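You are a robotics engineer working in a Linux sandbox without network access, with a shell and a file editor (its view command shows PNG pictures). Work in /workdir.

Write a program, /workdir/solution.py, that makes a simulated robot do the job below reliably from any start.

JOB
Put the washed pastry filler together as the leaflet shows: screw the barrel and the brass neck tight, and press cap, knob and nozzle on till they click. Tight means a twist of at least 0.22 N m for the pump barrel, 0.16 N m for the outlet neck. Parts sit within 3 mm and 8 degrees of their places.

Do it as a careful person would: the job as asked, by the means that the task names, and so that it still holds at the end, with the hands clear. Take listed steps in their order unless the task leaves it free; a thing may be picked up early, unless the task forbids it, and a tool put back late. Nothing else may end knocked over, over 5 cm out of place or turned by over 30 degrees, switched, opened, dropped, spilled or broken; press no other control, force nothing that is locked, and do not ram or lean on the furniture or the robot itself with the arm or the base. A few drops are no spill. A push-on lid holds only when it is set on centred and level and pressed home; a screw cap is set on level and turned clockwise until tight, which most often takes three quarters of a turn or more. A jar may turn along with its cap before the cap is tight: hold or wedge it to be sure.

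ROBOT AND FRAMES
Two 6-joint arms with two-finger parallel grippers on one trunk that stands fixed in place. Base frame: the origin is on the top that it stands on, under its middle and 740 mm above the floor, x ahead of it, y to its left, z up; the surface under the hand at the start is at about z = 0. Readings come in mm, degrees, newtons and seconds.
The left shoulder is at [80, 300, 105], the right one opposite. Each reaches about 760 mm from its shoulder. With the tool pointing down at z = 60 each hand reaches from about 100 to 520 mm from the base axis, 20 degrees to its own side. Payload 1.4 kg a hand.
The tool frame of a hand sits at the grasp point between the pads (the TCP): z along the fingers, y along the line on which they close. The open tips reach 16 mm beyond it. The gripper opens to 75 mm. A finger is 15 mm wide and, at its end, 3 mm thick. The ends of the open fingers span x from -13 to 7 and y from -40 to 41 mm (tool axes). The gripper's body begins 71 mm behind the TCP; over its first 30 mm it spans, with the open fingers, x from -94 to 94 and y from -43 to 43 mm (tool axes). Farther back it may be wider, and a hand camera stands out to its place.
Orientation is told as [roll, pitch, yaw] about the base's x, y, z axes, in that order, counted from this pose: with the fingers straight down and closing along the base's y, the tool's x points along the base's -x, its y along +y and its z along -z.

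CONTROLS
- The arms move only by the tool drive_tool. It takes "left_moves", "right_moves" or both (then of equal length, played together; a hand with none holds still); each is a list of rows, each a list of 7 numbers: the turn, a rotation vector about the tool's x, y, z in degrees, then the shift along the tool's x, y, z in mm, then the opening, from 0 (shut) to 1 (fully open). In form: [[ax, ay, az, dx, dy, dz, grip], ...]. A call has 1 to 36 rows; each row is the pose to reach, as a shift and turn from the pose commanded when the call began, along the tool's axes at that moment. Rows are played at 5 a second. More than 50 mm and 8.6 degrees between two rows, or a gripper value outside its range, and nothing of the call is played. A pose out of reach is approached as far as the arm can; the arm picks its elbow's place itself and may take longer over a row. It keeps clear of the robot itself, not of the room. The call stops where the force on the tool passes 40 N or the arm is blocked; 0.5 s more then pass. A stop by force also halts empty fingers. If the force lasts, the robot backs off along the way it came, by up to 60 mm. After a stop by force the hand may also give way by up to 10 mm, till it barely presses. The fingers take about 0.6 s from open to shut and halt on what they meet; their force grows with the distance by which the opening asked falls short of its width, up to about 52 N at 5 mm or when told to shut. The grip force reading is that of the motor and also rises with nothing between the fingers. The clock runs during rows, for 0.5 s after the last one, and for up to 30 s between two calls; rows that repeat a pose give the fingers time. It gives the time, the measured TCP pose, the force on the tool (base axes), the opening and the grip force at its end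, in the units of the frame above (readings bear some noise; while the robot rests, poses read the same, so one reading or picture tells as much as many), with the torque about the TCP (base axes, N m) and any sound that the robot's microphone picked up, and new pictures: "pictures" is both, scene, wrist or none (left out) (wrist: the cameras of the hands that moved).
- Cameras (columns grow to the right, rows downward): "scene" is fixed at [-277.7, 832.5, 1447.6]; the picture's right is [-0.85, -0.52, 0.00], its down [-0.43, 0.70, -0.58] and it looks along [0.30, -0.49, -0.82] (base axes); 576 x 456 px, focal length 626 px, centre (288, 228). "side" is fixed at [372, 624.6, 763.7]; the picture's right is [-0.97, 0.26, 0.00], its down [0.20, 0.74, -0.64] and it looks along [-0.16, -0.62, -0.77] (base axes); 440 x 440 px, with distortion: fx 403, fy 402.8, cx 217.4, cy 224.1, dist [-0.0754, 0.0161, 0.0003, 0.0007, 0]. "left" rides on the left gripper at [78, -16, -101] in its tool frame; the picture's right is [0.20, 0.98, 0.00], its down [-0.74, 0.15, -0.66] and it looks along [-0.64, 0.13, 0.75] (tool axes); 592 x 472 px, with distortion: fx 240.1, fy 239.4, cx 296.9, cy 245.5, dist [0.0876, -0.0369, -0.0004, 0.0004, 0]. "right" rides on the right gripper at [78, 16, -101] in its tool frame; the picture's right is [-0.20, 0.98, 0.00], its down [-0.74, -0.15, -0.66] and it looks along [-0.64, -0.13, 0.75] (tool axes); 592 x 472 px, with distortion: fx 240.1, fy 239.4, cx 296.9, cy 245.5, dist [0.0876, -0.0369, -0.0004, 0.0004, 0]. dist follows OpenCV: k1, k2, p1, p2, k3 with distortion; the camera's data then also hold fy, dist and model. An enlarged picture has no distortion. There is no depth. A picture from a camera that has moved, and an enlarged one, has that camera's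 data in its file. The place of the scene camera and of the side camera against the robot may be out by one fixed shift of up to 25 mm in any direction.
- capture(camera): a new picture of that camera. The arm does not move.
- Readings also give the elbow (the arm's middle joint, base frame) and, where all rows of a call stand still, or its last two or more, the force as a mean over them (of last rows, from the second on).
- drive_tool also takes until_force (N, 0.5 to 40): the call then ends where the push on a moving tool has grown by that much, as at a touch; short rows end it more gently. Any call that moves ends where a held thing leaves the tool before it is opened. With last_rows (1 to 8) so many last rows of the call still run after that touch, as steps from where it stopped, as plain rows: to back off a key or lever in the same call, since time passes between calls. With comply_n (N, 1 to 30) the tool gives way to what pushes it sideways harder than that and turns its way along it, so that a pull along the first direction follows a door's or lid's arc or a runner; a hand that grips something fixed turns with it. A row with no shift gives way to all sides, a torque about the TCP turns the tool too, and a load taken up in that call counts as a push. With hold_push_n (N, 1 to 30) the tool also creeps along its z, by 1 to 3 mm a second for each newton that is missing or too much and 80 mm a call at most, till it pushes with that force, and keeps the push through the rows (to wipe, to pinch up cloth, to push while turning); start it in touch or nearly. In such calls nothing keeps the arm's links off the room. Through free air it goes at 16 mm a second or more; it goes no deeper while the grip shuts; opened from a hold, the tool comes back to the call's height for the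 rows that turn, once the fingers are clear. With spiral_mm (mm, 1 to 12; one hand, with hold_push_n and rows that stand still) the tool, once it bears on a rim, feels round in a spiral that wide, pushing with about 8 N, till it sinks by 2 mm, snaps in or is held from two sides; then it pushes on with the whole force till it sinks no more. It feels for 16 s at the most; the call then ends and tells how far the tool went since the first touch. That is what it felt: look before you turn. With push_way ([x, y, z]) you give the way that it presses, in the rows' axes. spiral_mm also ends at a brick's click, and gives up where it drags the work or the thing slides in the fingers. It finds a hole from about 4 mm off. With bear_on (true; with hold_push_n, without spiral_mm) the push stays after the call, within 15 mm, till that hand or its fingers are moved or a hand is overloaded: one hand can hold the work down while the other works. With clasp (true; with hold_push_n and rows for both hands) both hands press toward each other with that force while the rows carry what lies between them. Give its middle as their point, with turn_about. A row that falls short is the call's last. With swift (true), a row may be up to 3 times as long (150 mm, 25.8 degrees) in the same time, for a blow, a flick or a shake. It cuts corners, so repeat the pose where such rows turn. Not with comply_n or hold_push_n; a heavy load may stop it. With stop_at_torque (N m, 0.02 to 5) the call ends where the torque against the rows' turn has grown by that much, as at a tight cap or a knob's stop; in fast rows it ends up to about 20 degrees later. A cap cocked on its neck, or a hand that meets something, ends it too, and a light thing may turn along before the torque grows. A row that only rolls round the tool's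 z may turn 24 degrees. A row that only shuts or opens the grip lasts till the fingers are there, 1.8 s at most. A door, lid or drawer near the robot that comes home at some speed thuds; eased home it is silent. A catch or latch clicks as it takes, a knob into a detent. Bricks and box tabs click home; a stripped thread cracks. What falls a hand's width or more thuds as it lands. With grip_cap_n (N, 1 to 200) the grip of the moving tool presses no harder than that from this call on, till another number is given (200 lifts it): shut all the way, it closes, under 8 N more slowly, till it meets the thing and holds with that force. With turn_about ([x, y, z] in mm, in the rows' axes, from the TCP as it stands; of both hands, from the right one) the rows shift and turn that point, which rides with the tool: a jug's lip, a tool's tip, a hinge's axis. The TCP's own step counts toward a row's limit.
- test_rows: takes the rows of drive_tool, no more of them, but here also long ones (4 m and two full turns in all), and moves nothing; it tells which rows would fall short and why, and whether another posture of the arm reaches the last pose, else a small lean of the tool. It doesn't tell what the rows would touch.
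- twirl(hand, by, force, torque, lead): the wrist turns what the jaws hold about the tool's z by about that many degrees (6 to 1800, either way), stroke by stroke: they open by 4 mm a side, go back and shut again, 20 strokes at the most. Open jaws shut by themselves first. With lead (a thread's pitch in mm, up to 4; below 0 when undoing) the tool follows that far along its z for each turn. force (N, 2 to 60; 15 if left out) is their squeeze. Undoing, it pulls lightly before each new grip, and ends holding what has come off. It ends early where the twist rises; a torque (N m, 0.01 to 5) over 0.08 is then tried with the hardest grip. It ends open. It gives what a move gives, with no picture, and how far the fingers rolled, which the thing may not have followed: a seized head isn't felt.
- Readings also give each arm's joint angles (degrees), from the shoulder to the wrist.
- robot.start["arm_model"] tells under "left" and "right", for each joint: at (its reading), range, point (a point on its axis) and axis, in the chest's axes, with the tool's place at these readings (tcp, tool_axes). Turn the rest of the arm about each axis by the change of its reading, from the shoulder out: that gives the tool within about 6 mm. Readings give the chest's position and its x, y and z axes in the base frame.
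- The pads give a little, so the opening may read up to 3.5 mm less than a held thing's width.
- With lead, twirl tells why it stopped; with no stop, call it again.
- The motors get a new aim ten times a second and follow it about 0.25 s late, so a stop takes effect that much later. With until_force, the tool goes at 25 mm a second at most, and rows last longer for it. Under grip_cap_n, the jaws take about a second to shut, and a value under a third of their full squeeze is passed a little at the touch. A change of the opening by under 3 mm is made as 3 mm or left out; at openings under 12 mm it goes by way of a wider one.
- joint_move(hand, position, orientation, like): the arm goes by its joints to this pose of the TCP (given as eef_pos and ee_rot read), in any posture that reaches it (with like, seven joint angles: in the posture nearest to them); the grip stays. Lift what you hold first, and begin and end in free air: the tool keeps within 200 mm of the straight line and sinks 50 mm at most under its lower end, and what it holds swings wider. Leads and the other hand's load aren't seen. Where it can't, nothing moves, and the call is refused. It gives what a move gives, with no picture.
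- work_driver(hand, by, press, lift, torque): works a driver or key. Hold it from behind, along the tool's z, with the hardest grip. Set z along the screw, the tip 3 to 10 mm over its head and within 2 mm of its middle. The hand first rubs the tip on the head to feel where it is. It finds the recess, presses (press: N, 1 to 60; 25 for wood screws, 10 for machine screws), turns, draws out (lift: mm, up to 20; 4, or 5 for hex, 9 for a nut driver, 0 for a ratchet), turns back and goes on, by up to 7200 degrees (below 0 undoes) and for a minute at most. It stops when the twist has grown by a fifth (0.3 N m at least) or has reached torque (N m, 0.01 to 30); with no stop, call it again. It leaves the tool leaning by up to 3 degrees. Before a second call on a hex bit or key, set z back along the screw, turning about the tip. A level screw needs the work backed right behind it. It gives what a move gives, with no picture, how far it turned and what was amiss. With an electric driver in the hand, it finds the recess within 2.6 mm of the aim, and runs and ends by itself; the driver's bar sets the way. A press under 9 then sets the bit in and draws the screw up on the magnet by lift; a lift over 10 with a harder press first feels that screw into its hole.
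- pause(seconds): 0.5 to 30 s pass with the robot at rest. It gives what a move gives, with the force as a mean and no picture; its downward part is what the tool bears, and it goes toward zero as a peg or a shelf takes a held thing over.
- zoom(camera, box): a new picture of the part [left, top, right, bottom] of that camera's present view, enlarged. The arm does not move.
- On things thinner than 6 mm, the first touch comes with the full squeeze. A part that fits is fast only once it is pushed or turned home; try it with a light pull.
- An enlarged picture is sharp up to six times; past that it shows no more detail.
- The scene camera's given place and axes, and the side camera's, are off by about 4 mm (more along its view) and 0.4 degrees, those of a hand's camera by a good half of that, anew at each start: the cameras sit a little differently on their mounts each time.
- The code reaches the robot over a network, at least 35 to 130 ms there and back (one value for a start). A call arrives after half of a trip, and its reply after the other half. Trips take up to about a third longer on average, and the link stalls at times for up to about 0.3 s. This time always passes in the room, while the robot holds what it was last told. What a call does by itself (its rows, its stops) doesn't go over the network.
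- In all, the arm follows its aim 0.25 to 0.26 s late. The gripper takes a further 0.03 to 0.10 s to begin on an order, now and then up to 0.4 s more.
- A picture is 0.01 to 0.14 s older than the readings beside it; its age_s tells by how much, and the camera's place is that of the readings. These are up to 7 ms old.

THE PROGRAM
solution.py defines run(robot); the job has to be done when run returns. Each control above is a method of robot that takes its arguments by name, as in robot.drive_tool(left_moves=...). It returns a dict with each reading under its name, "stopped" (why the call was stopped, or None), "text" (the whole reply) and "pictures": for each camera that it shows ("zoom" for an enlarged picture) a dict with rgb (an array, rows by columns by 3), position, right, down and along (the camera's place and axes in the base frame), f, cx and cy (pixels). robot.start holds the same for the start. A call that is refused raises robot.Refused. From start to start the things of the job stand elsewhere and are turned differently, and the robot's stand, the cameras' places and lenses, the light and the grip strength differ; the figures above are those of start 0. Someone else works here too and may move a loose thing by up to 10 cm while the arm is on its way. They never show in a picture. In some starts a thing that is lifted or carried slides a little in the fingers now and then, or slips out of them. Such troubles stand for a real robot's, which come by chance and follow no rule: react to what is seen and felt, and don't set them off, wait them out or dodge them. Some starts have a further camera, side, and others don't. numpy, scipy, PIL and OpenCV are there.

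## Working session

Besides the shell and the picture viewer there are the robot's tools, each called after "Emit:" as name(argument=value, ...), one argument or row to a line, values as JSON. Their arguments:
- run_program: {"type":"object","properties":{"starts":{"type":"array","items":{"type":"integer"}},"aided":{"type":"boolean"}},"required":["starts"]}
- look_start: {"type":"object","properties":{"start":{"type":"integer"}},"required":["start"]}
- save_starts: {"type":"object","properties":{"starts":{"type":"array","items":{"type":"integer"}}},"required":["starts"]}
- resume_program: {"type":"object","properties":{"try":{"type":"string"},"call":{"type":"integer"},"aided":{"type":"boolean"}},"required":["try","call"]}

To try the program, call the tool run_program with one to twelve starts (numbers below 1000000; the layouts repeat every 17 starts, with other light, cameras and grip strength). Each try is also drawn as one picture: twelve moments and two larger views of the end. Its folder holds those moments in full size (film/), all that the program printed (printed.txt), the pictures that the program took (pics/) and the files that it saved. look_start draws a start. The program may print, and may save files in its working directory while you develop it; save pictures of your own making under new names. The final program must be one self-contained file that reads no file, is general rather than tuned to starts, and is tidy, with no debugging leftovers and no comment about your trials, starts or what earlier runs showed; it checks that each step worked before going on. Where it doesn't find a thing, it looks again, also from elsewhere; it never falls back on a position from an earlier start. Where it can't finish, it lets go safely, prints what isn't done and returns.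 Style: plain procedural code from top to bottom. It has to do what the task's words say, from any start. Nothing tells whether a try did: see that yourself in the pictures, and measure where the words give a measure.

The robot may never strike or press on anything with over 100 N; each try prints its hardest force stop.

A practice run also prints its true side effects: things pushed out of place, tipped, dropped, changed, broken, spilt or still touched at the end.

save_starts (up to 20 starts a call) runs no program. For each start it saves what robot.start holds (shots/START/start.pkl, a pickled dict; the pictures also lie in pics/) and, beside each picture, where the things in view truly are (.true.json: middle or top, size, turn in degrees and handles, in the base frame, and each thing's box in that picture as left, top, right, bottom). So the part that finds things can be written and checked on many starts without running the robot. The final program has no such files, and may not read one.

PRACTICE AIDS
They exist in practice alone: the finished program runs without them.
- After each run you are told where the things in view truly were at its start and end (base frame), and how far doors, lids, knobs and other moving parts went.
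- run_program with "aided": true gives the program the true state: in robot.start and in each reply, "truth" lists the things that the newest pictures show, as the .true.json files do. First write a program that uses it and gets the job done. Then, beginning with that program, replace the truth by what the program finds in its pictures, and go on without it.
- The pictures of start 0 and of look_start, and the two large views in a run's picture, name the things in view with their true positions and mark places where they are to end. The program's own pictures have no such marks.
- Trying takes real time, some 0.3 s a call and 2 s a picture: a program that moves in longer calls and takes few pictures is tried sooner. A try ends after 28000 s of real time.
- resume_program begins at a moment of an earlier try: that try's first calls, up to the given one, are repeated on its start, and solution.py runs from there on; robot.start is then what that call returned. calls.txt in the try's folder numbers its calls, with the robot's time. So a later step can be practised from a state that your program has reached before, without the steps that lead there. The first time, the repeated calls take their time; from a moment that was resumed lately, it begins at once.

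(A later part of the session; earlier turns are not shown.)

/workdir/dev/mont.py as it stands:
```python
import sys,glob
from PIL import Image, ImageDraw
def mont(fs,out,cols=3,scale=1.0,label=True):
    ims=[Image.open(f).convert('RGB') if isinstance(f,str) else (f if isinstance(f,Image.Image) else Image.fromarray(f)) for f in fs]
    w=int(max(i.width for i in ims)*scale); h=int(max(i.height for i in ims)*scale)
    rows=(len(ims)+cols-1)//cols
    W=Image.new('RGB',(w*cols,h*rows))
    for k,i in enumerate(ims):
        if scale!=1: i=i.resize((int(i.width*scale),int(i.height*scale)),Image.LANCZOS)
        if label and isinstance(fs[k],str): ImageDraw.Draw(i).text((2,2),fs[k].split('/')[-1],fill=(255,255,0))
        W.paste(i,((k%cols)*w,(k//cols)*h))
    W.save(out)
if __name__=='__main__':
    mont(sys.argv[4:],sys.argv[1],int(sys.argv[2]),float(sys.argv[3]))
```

Emit:
run_program(
  starts=[36,37,38,39,40,41,43,44,45,46,49,50],
  aided=true,
)

```text
start 36: the program ran to its end; ended at 1429 s after 776 calls; force stops 0; side effects: none; picture: runs/026_start36/film.png
truly, at the start (base frame, mm): valve ball middle [263.0, 108.0, 27.0], turned -91.0 degrees; valve ball middle [264.0, 158.0, 27.0], turned -91.0 degrees; valve cage middle [151.0, 272.0, 10.0], turned 98.0 degrees; hopper middle [444.0, 200.0, 56.0], turned 71.0 degrees; hopper cover middle [338.0, 222.0, 27.0], turned -91.0 degrees; gasket middle [323.0, 117.0, 23.0], turned -91.0 degrees; piston middle [401.0, -179.0, 19.0], turned 179.0 degrees; drip collar middle [132.0, -458.0, 7.0], turned 159.0 degrees; pump barrel middle [456.0, -307.0, 32.0], turned 148.0 degrees; barrel cap middle [187.0, -353.0, 8.0], turned -173.0 degrees; plunger knob middle [370.0, -315.0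, 25.0], turned -156.0 degrees; outlet neck middle [236.0, -214.0, 15.0], turned 94.0 degrees; nozzle middle [446.0, -407.0, 21.0], turned -48.0 degrees; pump board middle [340.0, -355.0, 11.0], turned -90.0 degrees; hopper board middle [349.0, 177.0, 12.0], turned -91.0 degrees; pastry filler base middle [345.0, -85.0, 25.0], turned -90.0 degrees
truly, at the end (base frame, mm): valve cage middle [345.0, -6.0, 44.0], turned 23.0 degrees; hopper middle [345.0, -7.0, 83.0], turned 35.0 degrees; hopper cover middle [345.0, -8.0, 135.0], turned -124.0 degrees; gasket middle [345.0, -96.0, 37.0], turned 84.0 degrees; piston middle [343.0, -96.0, 96.0], turned -145.0 degrees; drip collar middle [342.0, -169.0, 79.0], turned 77.0 degrees; pump barrel middle [344.0, -96.0, 76.0], turned -144.0 degrees; barrel cap middle [344.0, -96.0, 112.0], turned 179.0 degrees; plunger knob middle [343.0, -96.0, 154.0], turned -126.0 degrees; outlet neck middle [343.0, -168.0, 62.0], turned 22.0 degrees; nozzle middle [342.0, -168.0, 100.0], turned -73.0 degrees; pump board middle [340.0, -355.0, 11.0], turned -90.0 degrees; hopper board middle [349.0, 177.0, 12.0], turned -91.0 degrees
The pastry filler is assembled.

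start 37: the program ran to its end; ended at 1260 s after 702 calls; force stops 0; side effects: none; picture: runs/026_start37/film.png
truly, at the start (base frame, mm): valve ball middle [265.0, 204.0, 27.0], turned -91.0 degrees; valve ball middle [266.0, 254.0, 27.0], turned -91.0 degrees; valve cage middle [313.0, 277.0, 35.0], turned 78.0 degrees; hopper middle [412.0, 204.0, 56.0], turned -117.0 degrees; hopper cover middle [411.0, 354.0, 27.0], turned 151.0 degrees; gasket middle [325.0, 213.0, 23.0], turned -91.0 degrees; piston middle [457.0, -182.0, 70.0], turned 178.0 degrees; drip collar middle [250.0, -373.0, 15.0], turned -76.0 degrees; pump barrel middle [387.0, -151.0, 32.0], turned 109.0 degrees; barrel cap middle [213.0, -281.0, 17.0], turned 16.0 degrees; plunger knob middle [411.0, -329.0, 25.0], turned -33.0 degrees; outlet neck middle [213.0, -123.0, 16.0], turned -20.0 degrees; nozzle middle [440.0, -235.0, 23.0], turned -104.0 degrees; hopper board middle [351.0, 273.0, 12.0], turned -91.0 degrees; pump board middle [340.0, -255.0, 11.0], turned -90.0 degrees; pastry filler base middle [345.0, 15.0, 25.0], turned -90.0 degrees
truly, at the end (base frame, mm): valve ball middle [345.0, 93.0, 27.0], turned -180.0 degrees; valve ball middle [345.0, -69.0, 27.0], turned -121.0 degrees; valve cage middle [345.0, 93.0, 44.0], turned -33.0 degrees; hopper middle [345.0, 94.0, 83.0], turned -146.0 degrees; hopper cover middle [345.0, 94.0, 135.0], turned 100.0 degrees; gasket middle [344.0, 3.0, 36.0], turned 79.0 degrees; piston middle [345.0, 3.0, 96.0], turned -152.0 degrees; drip collar middle [345.0, -68.0, 79.0], turned 105.0 degrees; pump barrel middle [345.0, 3.0, 76.0], turned -143.0 degrees; barrel cap middle [345.0, 3.0, 112.0], turned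 -57.0 degrees; plunger knob middle [345.0, 3.0, 154.0], turned 60.0 degrees; outlet neck middle [345.0, -69.0, 62.0], turned -138.0 degrees; nozzle middle [345.0, -69.0, 100.0], turned -113.0 degrees; hopper board middle [351.0, 273.0, 12.0], turned -91.0 degrees; pump board middle [340.0, -255.0, 11.0], turned -90.0 degrees
The pastry filler is assembled.

start 38: the program ran to its end; ended at 1952 s after 1053 calls; force stops 1, the hardest at 42 N; side effects: none; picture: runs/026_start38/film.png
truly, at the start (base frame, mm): valve ball middle [251.0, 269.0, 27.0], turned -88.0 degrees; valve cage middle [168.0, 253.0, 10.0], turned 91.0 degrees; hopper middle [407.0, 259.0, 56.0], turned -88.0 degrees; hopper cover middle [322.0, 336.0, 27.0], turned -88.0 degrees; gasket middle [312.0, 231.0, 23.0], turned -88.0 degrees; piston middle [323.0, -322.0, 70.0], turned -96.0 degrees; drip collar middle [254.0, -373.0, 15.0], turned 99.0 degrees; pump barrel middle [407.0, -245.0, 31.0], turned 66.0 degrees; barrel cap middle [255.0, -250.0, 20.0], turned 90.0 degrees; plunger knob middle [370.0, -335.0, 25.0], turned 91.0 degrees; outlet neck middle [448.0, -103.0, 15.0], turned 97.0 degrees; nozzle middle [286.0, -126.0, 9.0], turned 81.0 degrees; hopper board middle [335.0, 292.0, 12.0], turned -88.0 degrees; pump board middle [340.0, -255.0, 11.0], turned -90.0 degrees; pastry filler base middle [345.0, 15.0, 25.0], turned -90.0 degrees; filler leaflet middle [601.0, 22.0, 133.0], turned -88.0 degrees
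truly, at the end (base frame, mm): valve ball middle [345.0, 93.0, 27.0], turned -159.0 degrees; valve ball middle [345.0, -69.0, 27.0], turned 86.0 degrees; valve cage middle [345.0, 93.0, 44.0], turned -155.0 degrees; hopper middle [346.0, 93.0, 83.0], turned -120.0 degrees; hopper cover middle [345.0, 94.0, 135.0], turned -128.0 degrees; gasket middle [344.0, 4.0, 36.0], turned 36.0 degrees; piston middle [345.0, 3.0, 96.0], turned -48.0 degrees; drip collar middle [344.0, -69.0, 79.0], turned -81.0 degrees; pump barrel middle [345.0, 3.0, 76.0], turned 161.0 degrees; barrel cap middle [345.0, 3.0, 112.0], turned 87.0 degrees; plunger knob middle [345.0, 3.0, 154.0], turned 133.0 degrees; outlet neck middle [345.0, -69.0, 62.0], turned -6.0 degrees; nozzle middle [345.0, -69.0, 100.0], turned -4.0 degrees; hopper board middle [335.0, 292.0, 12.0], turned -88.0 degrees; pump board middle [340.0, -255.0, 11.0], turned -90.0 degrees
The pastry filler is assembled.

start 39: the program ran to its end; ended at 1207 s after 669 calls; force stops 0; side effects: none; picture: runs/026_start39/film.png
truly, at the start (base frame, mm): valve ball middle [274.0, 389.0, 27.0], turned -80.0 degrees; valve ball middle [265.0, 438.0, 27.0], turned -80.0 degrees; valve cage middle [177.0, 496.0, 23.0], turned 87.0 degrees; hopper middle [427.0, 407.0, 56.0], turned -167.0 degrees; hopper cover middle [383.0, 554.0, 27.0], turned 165.0 degrees; gasket middle [332.0, 409.0, 23.0], turned -80.0 degrees; piston middle [444.0, -67.0, 70.0], turned -133.0 degrees; drip collar middle [135.0, -84.0, 7.0], turned -1.0 degrees; pump barrel middle [410.0, -5.0, 50.0], turned 90.0 degrees; barrel cap middle [181.0, -166.0, 8.0], turned -179.0 degrees; plunger knob middle [403.0, -132.0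, 25.0], turned 66.0 degrees; outlet neck middle [441.0, 71.0, 16.0], turned -155.0 degrees; nozzle middle [333.0, -94.0, 22.0], turned -51.0 degrees; pastry filler base middle [345.0, 215.0, 25.0], turned -90.0 degrees; filler leaflet middle [600.0, 207.0, 133.0], turned -90.0 degrees; hopper board middle [345.0, 473.0, 12.0], turned -80.0 degrees
truly, at the end (base frame, mm): valve ball middle [345.0, 293.0, 27.0], turned -103.0 degrees; valve ball middle [344.0, 131.0, 27.0], turned -140.0 degrees; valve cage middle [345.0, 293.0, 44.0], turned 0.0 degrees; hopper middle [427.0, 407.0, 56.0], turned -167.0 degrees; hopper cover middle [383.0, 554.0, 27.0], turned 165.0 degrees; gasket middle [344.0, 204.0, 36.0], turned 176.0 degrees; piston middle [349.0, 207.0, 98.0], turned -112.0 degrees; drip collar middle [135.0, -84.0, 7.0], turned -1.0 degrees; pump barrel middle [344.0, 203.0, 76.0], turned 107.0 degrees; barrel cap middle [350.0, 208.0, 117.0], turned -4.0 degrees; plunger knob middle [403.0, -132.0, 25.0], turned 66.0 degrees; outlet neck middle [344.0, 131.0, 62.0], turned -176.0 degrees; nozzle middle [330.0, -97.0, 21.0], turned -112.0 degrees; hopper board middle [345.0, 473.0, 12.0], turned -80.0 degrees; pastry filler base middle [345.0, 215.0, 25.0], turned -90.0 degrees
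Not fitted: cap, knob, nozzle, collar, hopper, cover

start 40: the program ran to its end; ended at 1163 s after 664 calls; force stops 0; side effects: none; picture: runs/026_start40/film.png
truly, at the start (base frame, mm): valve ball middle [247.0, 125.0, 27.0], turned -95.0 degrees; valve ball middle [251.0, 174.0, 27.0], turned -95.0 degrees; valve cage middle [223.0, 286.0, 35.0], turned 155.0 degrees; hopper middle [446.0, 189.0, 56.0], turned 82.0 degrees; hopper cover middle [329.0, 233.0, 27.0], turned -95.0 degrees; gasket middle [308.0, 130.0, 23.0], turned -95.0 degrees; piston middle [332.0, -422.0, 70.0], turned 150.0 degrees; drip collar middle [200.0, -446.0, 13.0], turned -41.0 degrees; pump barrel middle [410.0, -305.0, 50.0], turned 90.0 degrees; barrel cap middle [181.0, -359.0, 8.0], turned 159.0 degrees; plunger knob middle [159.0, -259.0, 13.0], turned -168.0 degrees; outlet neck middle [453.0, -383.0, 27.0], turned 152.0 degrees; nozzle middle [275.0, -288.0, 21.0], turned 172.0 degrees; hopper board middle [338.0, 187.0, 12.0], turned -95.0 degrees; pump board middle [340.0, -355.0, 11.0], turned -90.0 degrees; pastry filler base middle [345.0, -85.0, 25.0], turned -90.0 degrees
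truly, at the end (base frame, mm): valve ball middle [345.0, -169.0, 27.0], turned -128.0 degrees; valve cage middle [345.0, -7.0, 44.0], turned 22.0 degrees; hopper middle [345.0, -7.0, 83.0], turned 52.0 degrees; hopper cover middle [345.0, -7.0, 135.0], turned -133.0 degrees; gasket middle [345.0, -98.0, 36.0], turned -133.0 degrees; piston middle [344.0, -97.0, 96.0], turned -146.0 degrees; drip collar middle [345.0, -168.0, 79.0], turned -138.0 degrees; pump barrel middle [345.0, -97.0, 76.0], turned 112.0 degrees; barrel cap middle [345.0, -97.0, 112.0], turned 71.0 degrees; plunger knob middle [344.0, -97.0, 154.0], turned 79.0 degrees; outlet neck middle [345.0, -169.0, 62.0], turned -67.0 degrees; nozzle middle [344.0, -169.0, 100.0], turned -72.0 degrees; pump board middle [340.0, -355.0, 11.0], turned -90.0 degrees; hopper board middle [338.0, 187.0, 12.0], turned -95.0 degrees
The pastry filler is assembled.

start 41: the program ran to its end; ended at 1159 s after 649 calls; force stops 0; side effects: none; picture: runs/026_start41/film.png
truly, at the start (base frame, mm): valve ball middle [247.0, 277.0, 27.0], turned -102.0 degrees; valve ball middle [257.0, 326.0, 27.0], turned -102.0 degrees; valve cage middle [236.0, 390.0, 35.0], turned 177.0 degrees; hopper middle [425.0, 250.0, 56.0], turned -167.0 degrees; hopper cover middle [342.0, 374.0, 27.0], turned -102.0 degrees; gasket middle [307.0, 274.0, 23.0], turned -102.0 degrees; piston middle [349.0, -261.0, 70.0], turned -40.0 degrees; drip collar middle [186.0, -321.0, 7.0], turned 26.0 degrees; pump barrel middle [457.0, -252.0, 32.0], turned 60.0 degrees; barrel cap middle [163.0, -227.0, 8.0], turned -103.0 degrees; plunger knob middle [239.0, -117.0, 25.0], turned -79.0 degrees; outlet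 neck middle [385.0, -182.0, 28.0], turned 88.0 degrees; nozzle middle [403.0, -112.0, 22.0], turned 165.0 degrees; hopper board middle [344.0, 327.0, 12.0], turned -102.0 degrees; pump board middle [350.0, -201.0, 11.0], turned -91.0 degrees; pastry filler base middle [345.0, 65.0, 25.0], turned -90.0 degrees
truly, at the end (base frame, mm): valve ball middle [345.0, 143.0, 27.0], turned -105.0 degrees; valve ball middle [345.0, -19.0, 27.0], turned -167.0 degrees; valve cage middle [344.0, 144.0, 44.0], turned 157.0 degrees; hopper middle [345.0, 143.0, 83.0], turned 175.0 degrees; hopper cover middle [345.0, 143.0, 135.0], turned -145.0 degrees; gasket middle [345.0, 52.0, 36.0], turned -131.0 degrees; piston middle [345.0, 53.0, 96.0], turned 7.0 degrees; drip collar middle [345.0, -19.0, 79.0], turned 21.0 degrees; pump barrel middle [345.0, 53.0, 76.0], turned -164.0 degrees; barrel cap middle [345.0, 53.0, 112.0], turned 101.0 degrees; plunger knob middle [345.0, 53.0, 154.0], turned -50.0 degrees; outlet neck middle [345.0, -19.0, 62.0], turned -60.0 degrees; nozzle middle [345.0, -19.0, 100.0], turned 148.0 degrees; hopper board middle [344.0, 327.0, 12.0], turned -102.0 degrees; pump board middle [350.0, -202.0, 11.0], turned -92.0 degrees
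The pastry filler is assembled.

start 43: the program ran to its end; ended at 1385 s after 759 calls; force stops 0; side effects: none; picture: runs/026_start43/film.png
truly, at the start (base frame, mm): valve ball middle [255.0, 160.0, 27.0], turned -90.0 degrees; valve ball middle [255.0, 210.0, 27.0], turned -90.0 degrees; valve cage middle [194.0, 250.0, 23.0], turned 111.0 degrees; hopper middle [410.0, 195.0, 56.0], turned -90.0 degrees; hopper cover middle [437.0, 306.0, 27.0], turned -111.0 degrees; gasket middle [315.0, 170.0, 23.0], turned -90.0 degrees; piston middle [478.0, -110.0, 10.0], turned 172.0 degrees; drip collar middle [262.0, -413.0, 18.0], turned -180.0 degrees; pump barrel middle [450.0, -317.0, 32.0], turned 165.0 degrees; barrel cap middle [236.0, -343.0, 20.0], turned 0.0 degrees; plunger knob middle [359.0, -383.0, 25.0], turned 136.0 degrees; outlet neck middle [423.0, -383.0, 27.0], turned -73.0 degrees; nozzle middle [256.0, -216.0, 21.0], turned 74.0 degrees; pump board middle [340.0, -305.0, 11.0], turned -90.0 degrees; hopper board middle [340.0, 230.0, 12.0], turned -90.0 degrees; pastry filler base middle [345.0, -35.0, 25.0], turned -90.0 degrees
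truly, at the end (base frame, mm): valve ball middle [344.0, -119.0, 27.0], turned -135.0 degrees; valve ball middle [345.0, 43.0, 27.0], turned 162.0 degrees; valve cage middle [345.0, 42.0, 44.0], turned -157.0 degrees; hopper middle [410.0, 195.0, 56.0], turned -90.0 degrees; hopper cover middle [437.0, 306.0, 27.0], turned -111.0 degrees; gasket middle [344.0, -46.0, 37.0], turned -78.0 degrees; piston middle [353.0, -40.0, 160.0], turned -129.0 degrees; drip collar middle [262.0, -413.0, 18.0], turned -180.0 degrees; pump barrel middle [344.0, -47.0, 76.0], turned -149.0 degrees; barrel cap middle [236.0, -343.0, 20.0], turned 0.0 degrees; plunger knob middle [359.0, -383.0, 25.0], turned 136.0 degrees; outlet neck middle [344.0, -119.0, 62.0], turned -104.0 degrees; nozzle middle [256.0, -216.0, 21.0], turned 74.0 degrees; pump board middle [340.0, -305.0, 11.0], turned -90.0 degrees; hopper board middle [340.0, 230.0, 12.0], turned -90.0 degrees
Not fitted: piston, cap, knob, nozzle, collar, hopper, cover

start 44: the program ran to its end; ended at 1277 s after 734 calls; force stops 1, the hardest at 40 N; side effects: none; picture: runs/026_start44/film.png
truly, at the start (base frame, mm): valve ball middle [268.0, 306.0, 27.0], turned -89.0 degrees; valve ball middle [268.0, 356.0, 27.0], turned -89.0 degrees; valve cage middle [203.0, 499.0, 10.0], turned -117.0 degrees; hopper middle [423.0, 342.0, 56.0], turned -89.0 degrees; hopper cover middle [429.0, 445.0, 27.0], turned 20.0 degrees; gasket middle [328.0, 317.0, 23.0], turned -89.0 degrees; piston middle [299.0, -118.0, 70.0], turned 55.0 degrees; drip collar middle [289.0, -244.0, 19.0], turned -96.0 degrees; pump barrel middle [410.0, -105.0, 50.0], turned 90.0 degrees; barrel cap middle [163.0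, -166.0, 8.0], turned -100.0 degrees; plunger knob middle [259.0, -54.0, 25.0], turned -105.0 degrees; outlet neck middle [353.0, -164.0, 28.0], turned 125.0 degrees; nozzle middle [439.0, -30.0, 9.0], turned 97.0 degrees; hopper board middle [353.0, 377.0, 12.0], turned -89.0 degrees; pump board middle [340.0, -155.0, 11.0], turned -90.0 degrees; pastry filler base middle [345.0, 115.0, 25.0], turned -90.0 degrees
truly, at the end (base frame, mm): valve ball middle [345.0, 31.0, 27.0], turned -122.0 degrees; valve ball middle [345.0, 193.0, 27.0], turned -136.0 degrees; valve cage middle [345.0, 193.0, 44.0], turned -23.0 degrees; hopper middle [345.0, 193.0, 83.0], turned -112.0 degrees; hopper cover middle [344.0, 193.0, 135.0], turned -16.0 degrees; gasket middle [344.0, 103.0, 36.0], turned -52.0 degrees; piston middle [346.0, 103.0, 96.0], turned 80.0 degrees; drip collar middle [346.0, 31.0, 79.0], turned -81.0 degrees; pump barrel middle [345.0, 103.0, 76.0], turned 90.0 degrees; barrel cap middle [345.0, 103.0, 112.0], turned -88.0 degrees; plunger knob middle [346.0, 103.0, 154.0], turned -79.0 degrees; nozzle middle [346.0, 31.0, 100.0], turned 110.0 degrees; hopper board middle [353.0, 377.0, 12.0], turned -89.0 degrees
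The pastry filler is assembled.

start 45: the program ran to its end; ended at 1506 s after 824 calls; force stops 1, the hardest at 40 N; side effects: none; picture: runs/026_start45/film.png
truly, at the start (base frame, mm): valve ball middle [255.0, 210.0, 27.0], turned -90.0 degrees; valve ball middle [255.0, 260.0, 27.0], turned -90.0 degrees; valve cage middle [289.0, 443.0, 10.0], turned -14.0 degrees; hopper middle [410.0, 245.0, 56.0], turned -90.0 degrees; hopper cover middle [391.0, 363.0, 27.0], turned -81.0 degrees; gasket middle [315.0, 220.0, 23.0], turned -90.0 degrees; piston middle [400.0, -334.0, 70.0], turned 127.0 degrees; drip collar middle [162.0, -356.0, 7.0], turned -130.0 degrees; pump barrel middle [333.0, -312.0, 32.0], turned -116.0 degrees; barrel cap middle [255.0, -250.0, 20.0], turned 90.0 degrees; plunger knob middle [354.0, -170.0, 25.0], turned -135.0 degrees; outlet neck middle [223.0, -128.0, 16.0], turned 157.0 degrees; nozzle middle [454.0, -256.0, 21.0], turned 60.0 degrees; hopper board middle [340.0, 280.0, 12.0], turned -90.0 degrees; pump board middle [340.0, -255.0, 11.0], turned -90.0 degrees; pastry filler base middle [345.0, 15.0, 25.0], turned -90.0 degrees
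truly, at the end (base frame, mm): valve ball middle [345.0, -69.0, 27.0], turned 93.0 degrees; valve cage middle [345.0, 93.0, 44.0], turned -126.0 degrees; hopper middle [344.0, 92.0, 83.0], turned -119.0 degrees; hopper cover middle [344.0, 93.0, 135.0], turned -132.0 degrees; gasket middle [344.0, 2.0, 37.0], turned -174.0 degrees; piston middle [345.0, 3.0, 96.0], turned -178.0 degrees; drip collar middle [345.0, -70.0, 79.0], turned 122.0 degrees; pump barrel middle [345.0, 3.0, 76.0], turned -138.0 degrees; barrel cap middle [345.0, 3.0, 112.0], turned 136.0 degrees; plunger knob middle [345.0, 3.0, 154.0], turned -108.0 degrees; outlet neck middle [345.0, -69.0, 62.0], turned -119.0 degrees; nozzle middle [344.0, -70.0, 100.0], turned 173.0 degrees; hopper board middle [340.0, 280.0, 12.0], turned -90.0 degrees; pump board middle [340.0, -255.0, 11.0], turned -90.0 degrees
The pastry filler is assembled.

start 46: the program ran to its end; ended at 1182 s after 686 calls; force stops 0; side effects: none; picture: runs/026_start46/film.png
truly, at the start (base frame, mm): valve ball middle [234.0, 415.0, 27.0], turned -93.0 degrees; valve ball middle [236.0, 465.0, 27.0], turned -93.0 degrees; valve cage middle [246.0, 558.0, 35.0], turned 163.0 degrees; hopper middle [418.0, 409.0, 56.0], turned -121.0 degrees; hopper cover middle [401.0, 552.0, 27.0], turned -42.0 degrees; gasket middle [294.0, 422.0, 23.0], turned -93.0 degrees; piston middle [416.0, 132.0, 10.0], turned 174.0 degrees; drip collar middle [123.0, -142.0, 7.0], turned 163.0 degrees; pump barrel middle [409.0, -130.0, 31.0], turned 48.0 degrees; barrel cap middle [169.0, -60.0, 8.0], turned -85.0 degrees; plunger knob middle [261.0, 45.0, 25.0], turned -103.0 degrees; outlet neck middle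 [320.0, -117.0, 27.0], turned -14.0 degrees; nozzle middle [232.0, -36.0, 25.0], turned 138.0 degrees; pastry filler base middle [345.0, 215.0, 25.0], turned -90.0 degrees; filler leaflet middle [601.0, 236.0, 133.0], turned -88.0 degrees; hopper board middle [322.0, 480.0, 12.0], turned -93.0 degrees
truly, at the end (base frame, mm): valve ball middle [345.0, 131.0, 27.0], turned 141.0 degrees; valve ball middle [345.0, 293.0, 27.0], turned -140.0 degrees; valve cage middle [345.0, 293.0, 44.0], turned 177.0 degrees; hopper middle [345.0, 293.0, 83.0], turned -137.0 degrees; hopper cover middle [344.0, 292.0, 135.0], turned -76.0 degrees; gasket middle [346.0, 204.0, 36.0], turned -172.0 degrees; piston middle [345.0, 203.0, 96.0], turned 158.0 degrees; drip collar middle [345.0, 131.0, 79.0], turned -175.0 degrees; pump barrel middle [345.0, 203.0, 76.0], turned -162.0 degrees; barrel cap middle [345.0, 203.0, 112.0], turned -57.0 degrees; plunger knob middle [345.0, 203.0, 154.0], turned -64.0 degrees; outlet neck middle [345.0, 131.0, 62.0], turned -118.0 degrees; nozzle middle [345.0, 131.0, 100.0], turned -128.0 degrees; hopper board middle [322.0, 480.0, 12.0], turned -93.0 degrees; pastry filler base middle [345.0, 215.0, 25.0], turned -90.0 degrees
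The neck slipped out of the fingers; looking for it.
The piston slipped out of the fingers; looking for it.
The pastry filler is assembled.

start 49: the program ran to its end; ended at 1441 s after 809 calls; force stops 0; side effects: none; picture: runs/026_start49/film.png
truly, at the start (base frame, mm): valve ball middle [253.0, 195.0, 27.0], turned -89.0 degrees; valve ball middle [252.0, 245.0, 27.0], turned -89.0 degrees; valve cage middle [309.0, 418.0, 23.0], turned -26.0 degrees; hopper middle [422.0, 198.0, 56.0], turned -98.0 degrees; hopper cover middle [324.0, 311.0, 27.0], turned -89.0 degrees; gasket middle [313.0, 206.0, 23.0], turned -89.0 degrees; piston middle [432.0, -313.0, 70.0], turned 162.0 degrees; drip collar middle [154.0, -360.0, 7.0], turned 13.0 degrees; pump barrel middle [441.0, -178.0, 31.0], turned -150.0 degrees; barrel cap middle [161.0, -255.0, 8.0], turned -100.0 degrees; plunger knob middle [352.0, -321.0, 25.0], turned 74.0 degrees; outlet neck middle [260.0, -211.0, 27.0], turned 92.0 degrees; nozzle middle [319.0, -133.0, 16.0], turned 87.0 degrees; hopper board middle [337.0, 267.0, 12.0], turned -89.0 degrees; pump board middle [340.0, -255.0, 11.0], turned -90.0 degrees; pastry filler base middle [345.0, 15.0, 25.0], turned -90.0 degrees
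truly, at the end (base frame, mm): valve ball middle [345.0, 93.0, 27.0], turned -90.0 degrees; valve ball middle [345.0, -69.0, 27.0], turned -134.0 degrees; valve cage middle [345.0, 92.0, 44.0], turned -39.0 degrees; hopper middle [346.0, 93.0, 83.0], turned -117.0 degrees; hopper cover middle [345.0, 93.0, 135.0], turned -119.0 degrees; gasket middle [344.0, 3.0, 37.0], turned 35.0 degrees; piston middle [345.0, 3.0, 96.0], turned -150.0 degrees; drip collar middle [345.0, -69.0, 79.0], turned -2.0 degrees; pump barrel middle [345.0, 3.0, 76.0], turned -154.0 degrees; barrel cap middle [345.0, 3.0, 112.0], turned -158.0 degrees; plunger knob middle [345.0, 3.0, 154.0], turned 121.0 degrees; outlet neck middle [345.0, -69.0, 62.0], turned -50.0 degrees; nozzle middle [345.0, -69.0, 100.0], turned -44.0 degrees; hopper board middle [337.0, 267.0, 12.0], turned -89.0 degrees; pump board middle [340.0, -255.0, 11.0], turned -90.0 degrees
The pastry filler is assembled.

start 50: the program ran to its end; ended at 1260 s after 713 calls; force stops 0; side effects: none; picture: runs/026_start50/film.png
truly, at the start (base frame, mm): valve ball middle [264.0, 32.0, 27.0], turned -91.0 degrees; valve ball middle [265.0, 82.0, 27.0], turned -91.0 degrees; valve cage middle [192.0, 123.0, 23.0], turned -2.0 degrees; hopper middle [440.0, 105.0, 56.0], turned 177.0 degrees; hopper cover middle [339.0, 146.0, 27.0], turned -91.0 degrees; gasket middle [324.0, 41.0, 23.0], turned -91.0 degrees; piston middle [399.0, -467.0, 70.0], turned -47.0 degrees; drip collar middle [99.0, -581.0, 7.0], turned -38.0 degrees; pump barrel middle [362.0, -334.0, 20.0], turned 90.0 degrees; barrel cap middle [169.0, -480.0, 8.0], turned 136.0 degrees; plunger knob middle [300.0,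 -404.0, 25.0], turned -100.0 degrees; outlet neck middle [351.0, -551.0, 27.0], turned 129.0 degrees; nozzle middle [453.0, -453.0, 22.0], turned 70.0 degrees; pastry filler base middle [345.0, -185.0, 25.0], turned -90.0 degrees; pump board middle [352.0, -477.0, 11.0], turned -93.0 degrees; filler leaflet middle [602.0, -186.0, 133.0], turned -91.0 degrees
truly, at the end (base frame, mm): valve ball middle [345.0, -269.0, 27.0], turned 160.0 degrees; valve ball middle [345.0, -107.0, 27.0], turned -121.0 degrees; valve cage middle [345.0, -107.0, 44.0], turned 33.0 degrees; hopper middle [345.0, -107.0, 83.0], turned 122.0 degrees; hopper cover middle [345.0, -107.0, 135.0], turned -113.0 degrees; gasket middle [344.0, -196.0, 36.0], turned -114.0 degrees; piston middle [345.0, -197.0, 96.0], turned -2.0 degrees; drip collar middle [345.0, -269.0, 79.0], turned -116.0 degrees; pump barrel middle [345.0, -197.0, 76.0], turned 27.0 degrees; barrel cap middle [345.0, -197.0, 112.0], turned 143.0 degrees; plunger knob middle [345.0, -197.0, 154.0], turned -61.0 degrees; outlet neck middle [345.0, -269.0, 62.0], turned -131.0 degrees; nozzle middle [345.0, -269.0, 100.0], turned -139.0 degrees; pump board middle [352.0, -478.0, 11.0], turned -93.0 degrees; pastry filler base middle [345.0, -185.0, 25.0], turned -90.0 degrees
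The pastry filler is assembled.
```

```bash
cd /workdir; awk '/DONE neck/{f=1} f' runs/026_start39/log.txt | grep -v "  reach" | cut -c1-220 | head -90
```

```text
[444|1913] DONE neck
[444|1913] == CP 444 piston 
[449|1937] inspect piston [448.5 -70.2 69.0] 0.60 [-0.3  0.2 -0.4] tilt 0/0
[449|1938] plan piston left lean -37 G [-2.6 0.0 93.8] first 15.32 last 7.88 onward 7.88 0
[453|1960]   see piston (0.51 1 0.15 [0.13 -0.01 0.45 -0.31 -0.22 0.01]) 1 [-0.5  0.2 -0.1] tilt 1/0
[458|1970]   see piston (0.51 1 0.19 [-0.12 0.02 0.18 0.01 -0.13 -0.01]) 1 [-0.6  0.   0.1] tilt 1/0
[461|1976]   close piston [0.38 -0.77 0.44 0.22 -0.05 -0.18]
[462|1979]   gap 8.80 10
[464|1986]   slid? [0.47 0.43 0.19 0.17 0.13 0.19 0.13 0.07 0.06]
[464|1986]   see piston (0.46 0.77 0.12 [-0.25 0.47 -0.48 0.08 -0.06 -0.02]) 1 [-0.9  0.5  0.4] tilt 2/1
[467|2006]   slid? [0.56 0.55 0.31 0.30 0.28 0.27 0.23 0.11 0.18]
[467|2006]   see piston (0.56 0.77 0.14 [-0.03 -0.00 -0.07 0.20 0.24 -0.00]) 4 [-0.2  0.7  1.4] tilt 0/0
[467|2006]   over seat [0.8 -1.4 -0.4 -0.0 -0.0 -0.4]
[472|2018]   slid? [0.65 0.61 0.42 0.45 0.38 0.33 0.31 0.13 0.17]
[472|2018]   see piston (0.65 0.76 0.43 [-0.44 0.28 0.39 0.27 0.33 0.01]) 4 [-0.3  0.3  1.5] tilt 1/1
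[472|2018]   over seat [-1.4 1.0 -0.2 0.5 0.5 -0.3]
[473|2021] == CP 473 piston held 114
[475|2026]   slid? [0.65 0.55 0.38 0.37 0.34 0.36 0.25 0.19 0.18]
[475|2026]   see piston (0.65 0.64 0.23 [-0.28 0.20 0.31 0.11 0.12 0.01]) 4 [0.  0.7 2.2] tilt 0/0
[475|2026]   depth 6.50 [2.5 -0.5 1.9] [0.10 0.13 -0.12 0.05 0.19 0.02]
[476|2039]   down 41.17 [2.0 -0.9 3.5]
[480|2049]   see piston (0.38 0.45 0.05 [0.12 -0.12 0.15 -0.13 -0.12 -0.00]) 6 [ 0.  -0.1  2.2] tilt 0/0
[480|2049]   true 40.90 [345 203  96] yaw -110 tilt 0 (39.00 154.00)
[480|2049] DONE piston
[480|2049] == CP 480 cap 
[485|2065] inspect cap [184.7 -166.2 6.7] 0.59 [ 1.8  0.9 -0.8] tilt 0/0
[485|2066] plan cap left lean 20 G [2.8 0.0 18.7] first 20.41 last 8.58 onward 8.58 0
[489|2087]   see cap (0.62 1 0.73 [0.7 0.7 0.7 1.4 0.5 0.1]) 0 [1.4 1.3 0.7] tilt 2/0
[494|2095]   see cap (0.57 1 2.26 [-1.7 -0.7 0.6 -0.4 -0.3 -0.2]) 0 [1.6 0.7 0.8] tilt 1/0
[498|2103]   close cap [1.2 0.3 0.3 -0.0 0.2 0.1]
[499|2106]   gap 47.80 49
[501|2111]   slid? [0.56 0.59 0.51 0.19 0.15 0.52 0.56 0.34 0.21]
[501|2111]   see cap (0.56 0.85 0.28 [-0.56 -0.48 -0.08 -0.51 -0.54 0.01]) 0 [ 1.8 -0.4  1.3] tilt 0/0
[508|2146]   slid? [0.50 0.52 0.46 0.15 0.17 0.46 0.48 0.36 0.24]
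[508|2146]   see cap (0.50 0.85 0.43 [0.11 0.18 -0.33 0.04 -0.16 0.01]) 2 [0.1 0.7 0.8] tilt 0/0
[508|2146]   over seat [-0.93 0.30 -0.26 0.06 -0.00 0.33]
[510|2152]   slid? [0.51 0.52 0.47 0.22 0.21 0.40 0.51 0.36 0.24]
[510|2152]   see cap (0.51 0.85 0.07 [-0.03 0.00 -0.13 -0.11 0.03 0.00]) 2 [0.2 0.7 0.2] tilt 0/1
[510|2152]   over seat [-0.10 -0.75 0.17 -0.21 0.10 -0.09]
[511|2155] == CP 511 cap held 276
[513|2162]   slid? [0.56 0.56 0.51 0.21 0.19 0.45 0.54 0.36 0.24]
[513|2162]   see cap (0.56 0.81 0.01 [-0.01 0.00 -0.01 0.05 0.05 -0.00]) 2 [-0.1  1.3 -0.1] tilt 1/2
[513|2162]   depth 4.18 [-0.5 -0.5 2.1] [0.07 0.03 -0.13 0.03 0.02 0.02]
[514|2170]   down 111.67 [-4.5 -1.6 14.3]
[515|2174]   press 10 [-2.1 -1.2 17.7] [4.9 5.2 3.6]
[516|2178]   press 18 [-2.3 -1.9 19.4] [4.4 5.5 -0.3]
[517|2182]   press 25 [-1.5 -2.5 24.6] [2.6 6.7 -4.2]
[518|2185]   press 32 [-0.9 -3.6 31.8] [1.9 7.5 -5.7]
[523|2200]   see cap (0.04 0.87 0.09 [-0.15 -0.08 0.11 0.04 -0.01 -0.00]) 2 [ 5.  -5.1 -4.9] tilt 0/22
[525|2203]   see cap (0.07 0.84 3.89 [-0.4 0.5 4.1 -0.1 0.1 -0.0]) 3 [ 5.  -5.1 -4.9] tilt 0/22
[527|2207]   see cap (0.05 0.86 0.91 [-0.2 -0.2 -1.9 0.2 0.0 0.0]) 3 [ 5.  -5.1 -4.9] tilt 0/22
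[527|2207] LOOSE
[531|2217] inspect cap [354.2 200.9 112.0] 0 None
[541|2244] search cap 0 170 5 [350 208 117] yaw -4 tilt 22
[560|2308] search cap 140 400 9 [350 208 117] yaw -4 tilt 22
[578|2361] search cap 370 2000 8 [350 208 117] yaw -4 tilt 22
[598|2427] search cap 0 400 9 [350 208 117] yaw -4 tilt 22
[598|2428] == CP 598 cap 
[609|2466] search cap 0 170 5 [350 208 117] yaw -4 tilt 22
[628|2522] search cap 140 400 9 [350 208 117] yaw -4 tilt 22
[646|2577] search cap 370 2000 8 [350 208 117] yaw -4 tilt 22
[668|2643] search cap 0 400 10 [350 208 117] yaw -4 tilt 22
[669|2649] END 6
```

```bash
cd /workdir && awk '/DONE neck/{f=1} f' runs/026_start43/log.txt | grep -v "  reach" | cut -c1-220 | head -90
```

```text
[431|1796] DONE neck
[431|1796] == CP 431 piston 
[435|1809] inspect piston [494.7 -102.5 12.5] 0.37 [ 0.4  1.1 -4.7] tilt 95/95
[435|1819] plan piston right lean -66 G [-10.5 0.0 38.6] first 27.18 last inf onward 46.36 37
[438|1839]   see piston (0.46 0.53 0.78 [-0.9 1.0 1.2 0.4 1.3 0.1]) 0 [ 0.   0.6 -0.9] tilt 96/95
[442|1847]   see piston (0.55 0.60 0.79 [0.41 0.29 0.85 -0.10 0.09 0.06]) 0 [-0.1  0.5 -1. ] tilt 96/95
[444|1851]   close piston [0.37 -0.03 0.63 -0.14 0.33 -0.44]
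[445|1854]   gap 9.20 10
[447|1860]   slid? [0.42 0.39 0.32 0.36 0.31 0.36 0.42 0.10 0.18]
[447|1860]   see piston (0.56 0.44 0.18 [0.72 0.25 0.22 0.50 -0.19 0.04]) 0 [-0.2  0.8 -0.7] tilt 96/95
[447|1860]   set down [130.0 100.0 2.0] 12 46.34
[450|1887]   slid? [0.41 0.42 0.23 0.18 0.16 0.21 0.36 0.12 0.23]
[450|1887]   see piston (0.53 0.47 0.72 [0.18 -0.15 0.04 -0.30 0.15 0.04]) 1 [-1.1 -0.7  3.3] tilt 14/13
[456|1904] == CP 456 piston 
[461|1930] inspect piston [130.9 106.1 61.4] 0.44 [-9.7 -5.6  0.2] tilt 14/0
[461|1932] plan piston right lean -37 G [-2.6 0.0 93.8] first 8.52 last 7.44 onward 7.44 0
[465|1952]   see piston (0.23 1 1.63 [0.4 0.9 0.2 2.2 -0.9 -0.0]) 1 [-9.7 -5.5  1.6] tilt 14/0
[466|1954] == CP 466 piston 
[471|1977] inspect piston [126.6 103.5 58.9] 0.44 [-8.7 -6.2 -0.9] tilt 13/0
[471|1978] plan piston right lean -30 G [-2.4 0.0 94.1] first 9.18 last 7.12 onward 7.12 0
[475|1997]   see piston (0.23 1 1.34 [0.7 1.1 0.1 2.2 -1.0 -0.0]) 1 [-8.7 -6.2  1.6] tilt 13/0
[476|1999] == CP 476 piston 
[481|2019] inspect piston [126.0 102.6 58.9] 0.40 [-0.1 -1.3  1.3] tilt 0/0
[481|2021] plan piston right lean -44 G [-2.8 0.0 93.5] first 7.54 last 8.45 onward 8.45 0
[485|2040]   see piston (0.38 0.95 1.09 [-0.2 -0.1 0.9 1.0 0.3 0.0]) 1 [ 0.8 -1.1  2. ] tilt 1/0
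[489|2047]   see piston (0.38 1 0.28 [-0.10 0.03 0.25 0.15 -0.05 -0.00]) 1 [ 1.  -1.2  2.2] tilt 1/0
[493|2053]   close piston [0.8 1.1 0.6 -0.2 0.0 -0.0]
[494|2056]   gap 8.90 10
[496|2061]   slid? [0.14 0.16 0.28 0.28 0.20 0.12 0.18 0.11 0.14]
[496|2061]   see piston (0.14 0.78 0.83 [-1.3 -5.4 -0.1 -3.7 0.6 -0.2]) 1 [ 0.2 -0.6 33.2] tilt 1/1
[496|2061]   see piston (0.16 0.79 0.50 [-2.2 -10.3 -1.5 -7.3 1.3 -0.1]) 1 [ 0.2 -0.6 33.2] tilt 1/1
[500|2085]   slid? [0.31 0.35 0.39 0.40 0.54 0.31 0.31 0.23 0.18]
[500|2085] SLID [19.1 0.6 20.5 -0.4 0.8 0.6]
[500|2085]   see piston (0.57 0.94 0.32 [0.13 0.80 -0.86 0.23 -0.06 -0.00]) 1 [4.2 0.7 0.5] tilt 2/3
[500|2085]   over seat [0.1 14.2 -18.3 2.4 0.5 -0.0]
[506|2107]   slid? [0.50 0.50 0.32 0.26 0.26 0.23 0.28 0.21 0.22]
[506|2107]   see piston (0.50 0.88 3.86 [-0.4 -5.6 -0.4 -2.8 0.2 -0.0]) 3 [0.7 0.1 2.3] tilt 3/4
[506|2107]   over seat [-2.7 -6.3 -1.5 -3.2 0.3 0.2]
[510|2118] == CP 510 piston held 45
[512|2126]   slid? [0.33 0.52 0.34 0.32 0.31 0.24 0.44 0.23 0.29]
[512|2126] SLID [1.2 0.1 1.5 -0.2 8.0 0.2]
[512|2126]   see piston (0.53 0.77 0.08 [-0.02 -0.11 0.05 -0.25 0.04 0.00]) 1 [ 0.2 -0.2  0.1] tilt 6/9
[512|2126]   depth -0.59 [1.2 0.9 4.6] [0.25 -0.24 -0.14 0.02 -0.10 -0.20]
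[514|2133]   slid? [0.45 0.53 0.37 0.32 0.28 0.26 0.42 0.22 0.28]
[514|2133] SLID [-0.5 -0.0 0.2 -0.3 3.6 0.4]
[514|2133]   see piston (0.53 0.69 0.03 [-0.03 -0.14 0.09 -0.19 0.04 -0.00]) 1 [0.1 0.4 0.4] tilt 9/12
[514|2133]   depth -0.25 [1.1 0.9 9.0] [0.16 -0.25 -0.24 -0.10 -0.11 0.01]
[516|2153]   slid? [0.51 0.50 0.35 0.30 0.27 0.26 0.39 0.24 0.23]
[516|2153]   see piston (0.50 0.69 1.18 [0.8 1.4 0.1 0.6 -0.4 0.0]) 1 [-0.5 -0.1  0.1] tilt 9/12
[516|2153]   depth -0.97 [2.3 2.3 5.6] [0.19 -0.18 -0.10 0.04 -0.01 -0.25]
[519|2163]   slid? [0.59 0.59 0.42 0.41 0.35 0.35 0.45 0.24 0.27]
[519|2163]   see piston (0.58 0.77 1.95 [0.1 -4.1 0.1 -2.1 -0.1 -0.0]) 1 [-1.   1.1 -0.4] tilt 2/5
[519|2163]   over seat [-0.8 -4.0 -0.2 -2.1 0.0 0.1]
[523|2171] == CP 523 piston held 45
[525|2176]   slid? [0.60 0.51 0.46 0.41 0.38 0.35 0.50 0.30 0.32]
[525|2176]   see piston (0.59 0.74 2.80 [-0.2 -5.2 0.0 -2.7 0.1 -0.0]) 1 [-0.9  0.8 -0.6] tilt 1/4
[525|2176]   depth 0.45 [1.8 1.7 3.1] [0.16 -0.03 -0.05 -0.05 -0.09 0.03]
[527|2182]   slid? [0.61 0.53 0.49 0.45 0.39 0.32 0.54 0.30 0.33]
[527|2182]   see piston (0.61 0.68 1.65 [-0.7 -3.5 0.1 -1.8 0.3 -0.0]) 1 [-1.1  1.  -0.6] tilt 2/5
[527|2183]   depth 0.35 [-1.2 -0.8 5.1] [0.17 -0.12 -0.14 -0.11 -0.14 0.14]
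[529|2195]   slid? [0.64 0.55 0.48 0.44 0.38 0.39 0.53 0.27 0.34]
[529|2195]   see piston (0.61 0.66 1.32 [0.0 -3.6 0.1 -1.8 -0.0 -0.0]) 1 [-1.4  1.2 -0.8] tilt 4/7
[529|2195]   depth 0.53 [3.1 2.7 3.8] [0.16 -0.01 -0.03 -0.04 -0.08 0.02]
[532|2204]   slid? [0.60 0.52 0.45 0.42 0.37 0.38 0.49 0.33 0.33]
[532|2204]   see piston (0.58 0.67 0.10 [0.02 -0.25 0.12 -0.29 -0.01 -0.00]) 0 [-0.8  1.4 -0.7] tilt 0/3
[532|2204]   over seat [1.0 -0.5 0.5 -0.1 -0.0 -0.4]
[535|2211]   slid? [0.60 0.52 0.50 0.45 0.38 0.41 0.55 0.30 0.34]
[535|2211]   see piston (0.58 0.67 0.05 [0.05 -0.12 0.09 -0.18 -0.02 -0.00]) 0 [-1.   2.2 -0.4] tilt 0/3
[535|2211]   over seat [0.7 0.9 -1.2 -0.1 -0.0 -0.2]
[539|2219] == CP 539 piston held 45
[541|2225]   slid? [0.61 0.57 0.49 0.46 0.39 0.39 0.54 0.29 0.34]
[541|2225]   see piston (0.55 0.66 0.98 [0.70 -0.59 0.01 -0.25 -0.34 -0.01]) 0 [-2.2  3.8 -1.3] tilt 1/4
[541|2225]   depth 1.10 [-0.1 -0.9 3.5] [0.00 0.00 0.00 0.00 0.00 0.00]
[543|2231]   slid? [0.58 0.56 0.48 0.44 0.38 0.39 0.53 0.30 0.34]
[543|2231]   see piston (0.52 0.66 0.21 [0.30 -0.43 -0.04 -0.14 -0.16 -0.00]) 0 [-1.7  5.1 -2.5] tilt 1/5
[543|2231]   depth 3.28 [0.6 0.0 7.0] [0.00 0.00 0.00 0.00 0.00 0.00]
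[544|2247] STOP drive_tool stopped in row 18 (right hand): the force on the tool changed by as much as was asked; the commanded pose now 
[544|2247]   down 101.09 [-3.4 -3.3 -0.9]
[548|2264]   see piston (0.21 0.40 6.15 [-2.2 -0.4 -0.2 -0.4 2.5 -0.0]) 4 [  7.   -9.3 -63.7] tilt 0/12
[550|2269]   see piston (0.14 0.52 1.74 [-1.0 -0.4 -0.7 -0.6 1.1 0.0]) 5 [  7.   -9.3 -63.7] tilt 0/12
[552|2274]   see piston (0.22 0.41 5.89 [-2.2 -0.4 -0.0 -0.4 2.4 -0.0]) 4 [  7.   -9.3 -63.7] tilt 0/12
[552|2274] LOOSE
[556|2284] inspect piston [360.1 -41.0 96.2] 0 None
[568|2316] search piston 0 170 5 [353 -40 160] yaw -129 tilt 12
[596|2401] search piston 140 400 13 [353 -40 160] yaw -129 tilt 12
[618|2469] search piston 370 2000 10 [353 -40 160] yaw -129 tilt 12
[623|2487] inspect piston [-119.0 462.1 12.0] 0 None
[627|2499] inspect piston [-119.0 462.1 12.0] 0 None
[631|2510] inspect piston [-119.0 462.1 12.0] 0 None
[660|2597] search piston 0 400 14 [353 -40 160] yaw -129 tilt 12
```

```bash
cd /workdir && ls runs/026_start39/ov | awk -F_ '$1>=476 && $1<=531' | tr '\n' ' '; python3 dev/mont.py /tmp/m.png 3 0.8 runs/026_start39/ov/{480_piston,508_cap,510_cap,513_cap,523_cap,525_cap}.jpg; sed -n '/^50[5-9] /p;/^51[0-9] /p;/^52[0-1] /p' runs/026_start39/q.txt | cut -c1-90
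```

```text
480_piston.jpg 485_cap_i0.jpg 485_cap_i1.jpg 489_cap.jpg 494_cap.jpg 501_cap.jpg 508_cap.jpg 510_cap.jpg 513_cap.jpg 523_cap.jpg 525_cap.jpg 527_cap.jpg 531_cap_i0.jpg 531_cap_i1.jpg 505 drive_tool 36.1 0.2 0.0 97.9 80.4 109.6 -105.7 -3.2 1.0 -2.5 -59.2 -25.4 0.0 95.0 70.5
506 drive_tool 36.1 0.1 0.0 97.9 80.4 109.6 -105.8 2.5 -2.7 1.2 -59.2 -25.4 0.0 95.0 70.5 
507 drive_tool 36.0 0.0 0.0 98.1 80.3 109.9 -105.9 2.2 -2.6 1.8 -59.2 -25.4 0.0 95.0 70.5 
509 drive_tool 36.1 -0.8 0.0 102.4 76.6 110.0 -106.3 3.2 -3.0 1.0 -59.2 -25.4 0.0 95.0 70.
511 drive_tool 36.1 -0.8 0.0 102.8 76.1 110.0 -106.4 1.5 -1.9 1.9 -59.2 -25.4 0.0 95.0 70.
512 drive_tool 36.0 -1.2 0.0 105.2 73.5 110.8 -106.6 -0.5 -0.5 2.1 -59.2 -25.4 0.0 95.0 70
514 drive_tool 36.0 -0.9 0.0 111.7 66.5 112.0 -106.5 -4.5 -1.6 14.3 -59.2 -25.4 0.0 95.0 7
515 drive_tool 36.0 -0.6 0.0 112.7 65.1 112.6 -106.5 -2.7 -2.1 16.7 -59.2 -25.4 0.0 95.0 7
516 drive_tool 36.0 0.3 0.0 112.6 65.6 112.5 -106.5 -2.1 -2.1 19.4 -59.2 -25.4 0.0 95.0 70
517 drive_tool 36.1 0.4 0.0 113.2 65.5 112.5 -106.5 -1.9 -2.0 23.9 -59.2 -25.4 0.0 95.0 70
518 drive_tool 36.5 0.4 0.0 113.8 65.0 113.2 -106.5 -0.7 -3.6 30.7 -59.2 -25.4 0.0 95.0 70
519 drive_tool 35.9 -0.1 0.0 111.9 65.8 111.8 -106.5 2.3 0.6 -4.4 -59.2 -25.4 0.0 95.0 70.
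520 drive_tool 35.9 -0.1 0.0 111.8 65.8 110.7 -106.5 0.4 -0.8 -2.5 -59.2 -25.4 0.0 95.0 70
521 drive_tool 35.6 -0.5 0.0 106.2 71.2 110.7 -106.8 -0.7 -0.2 -2.5 -59.2 -25.4 0.0 95.0 7
```

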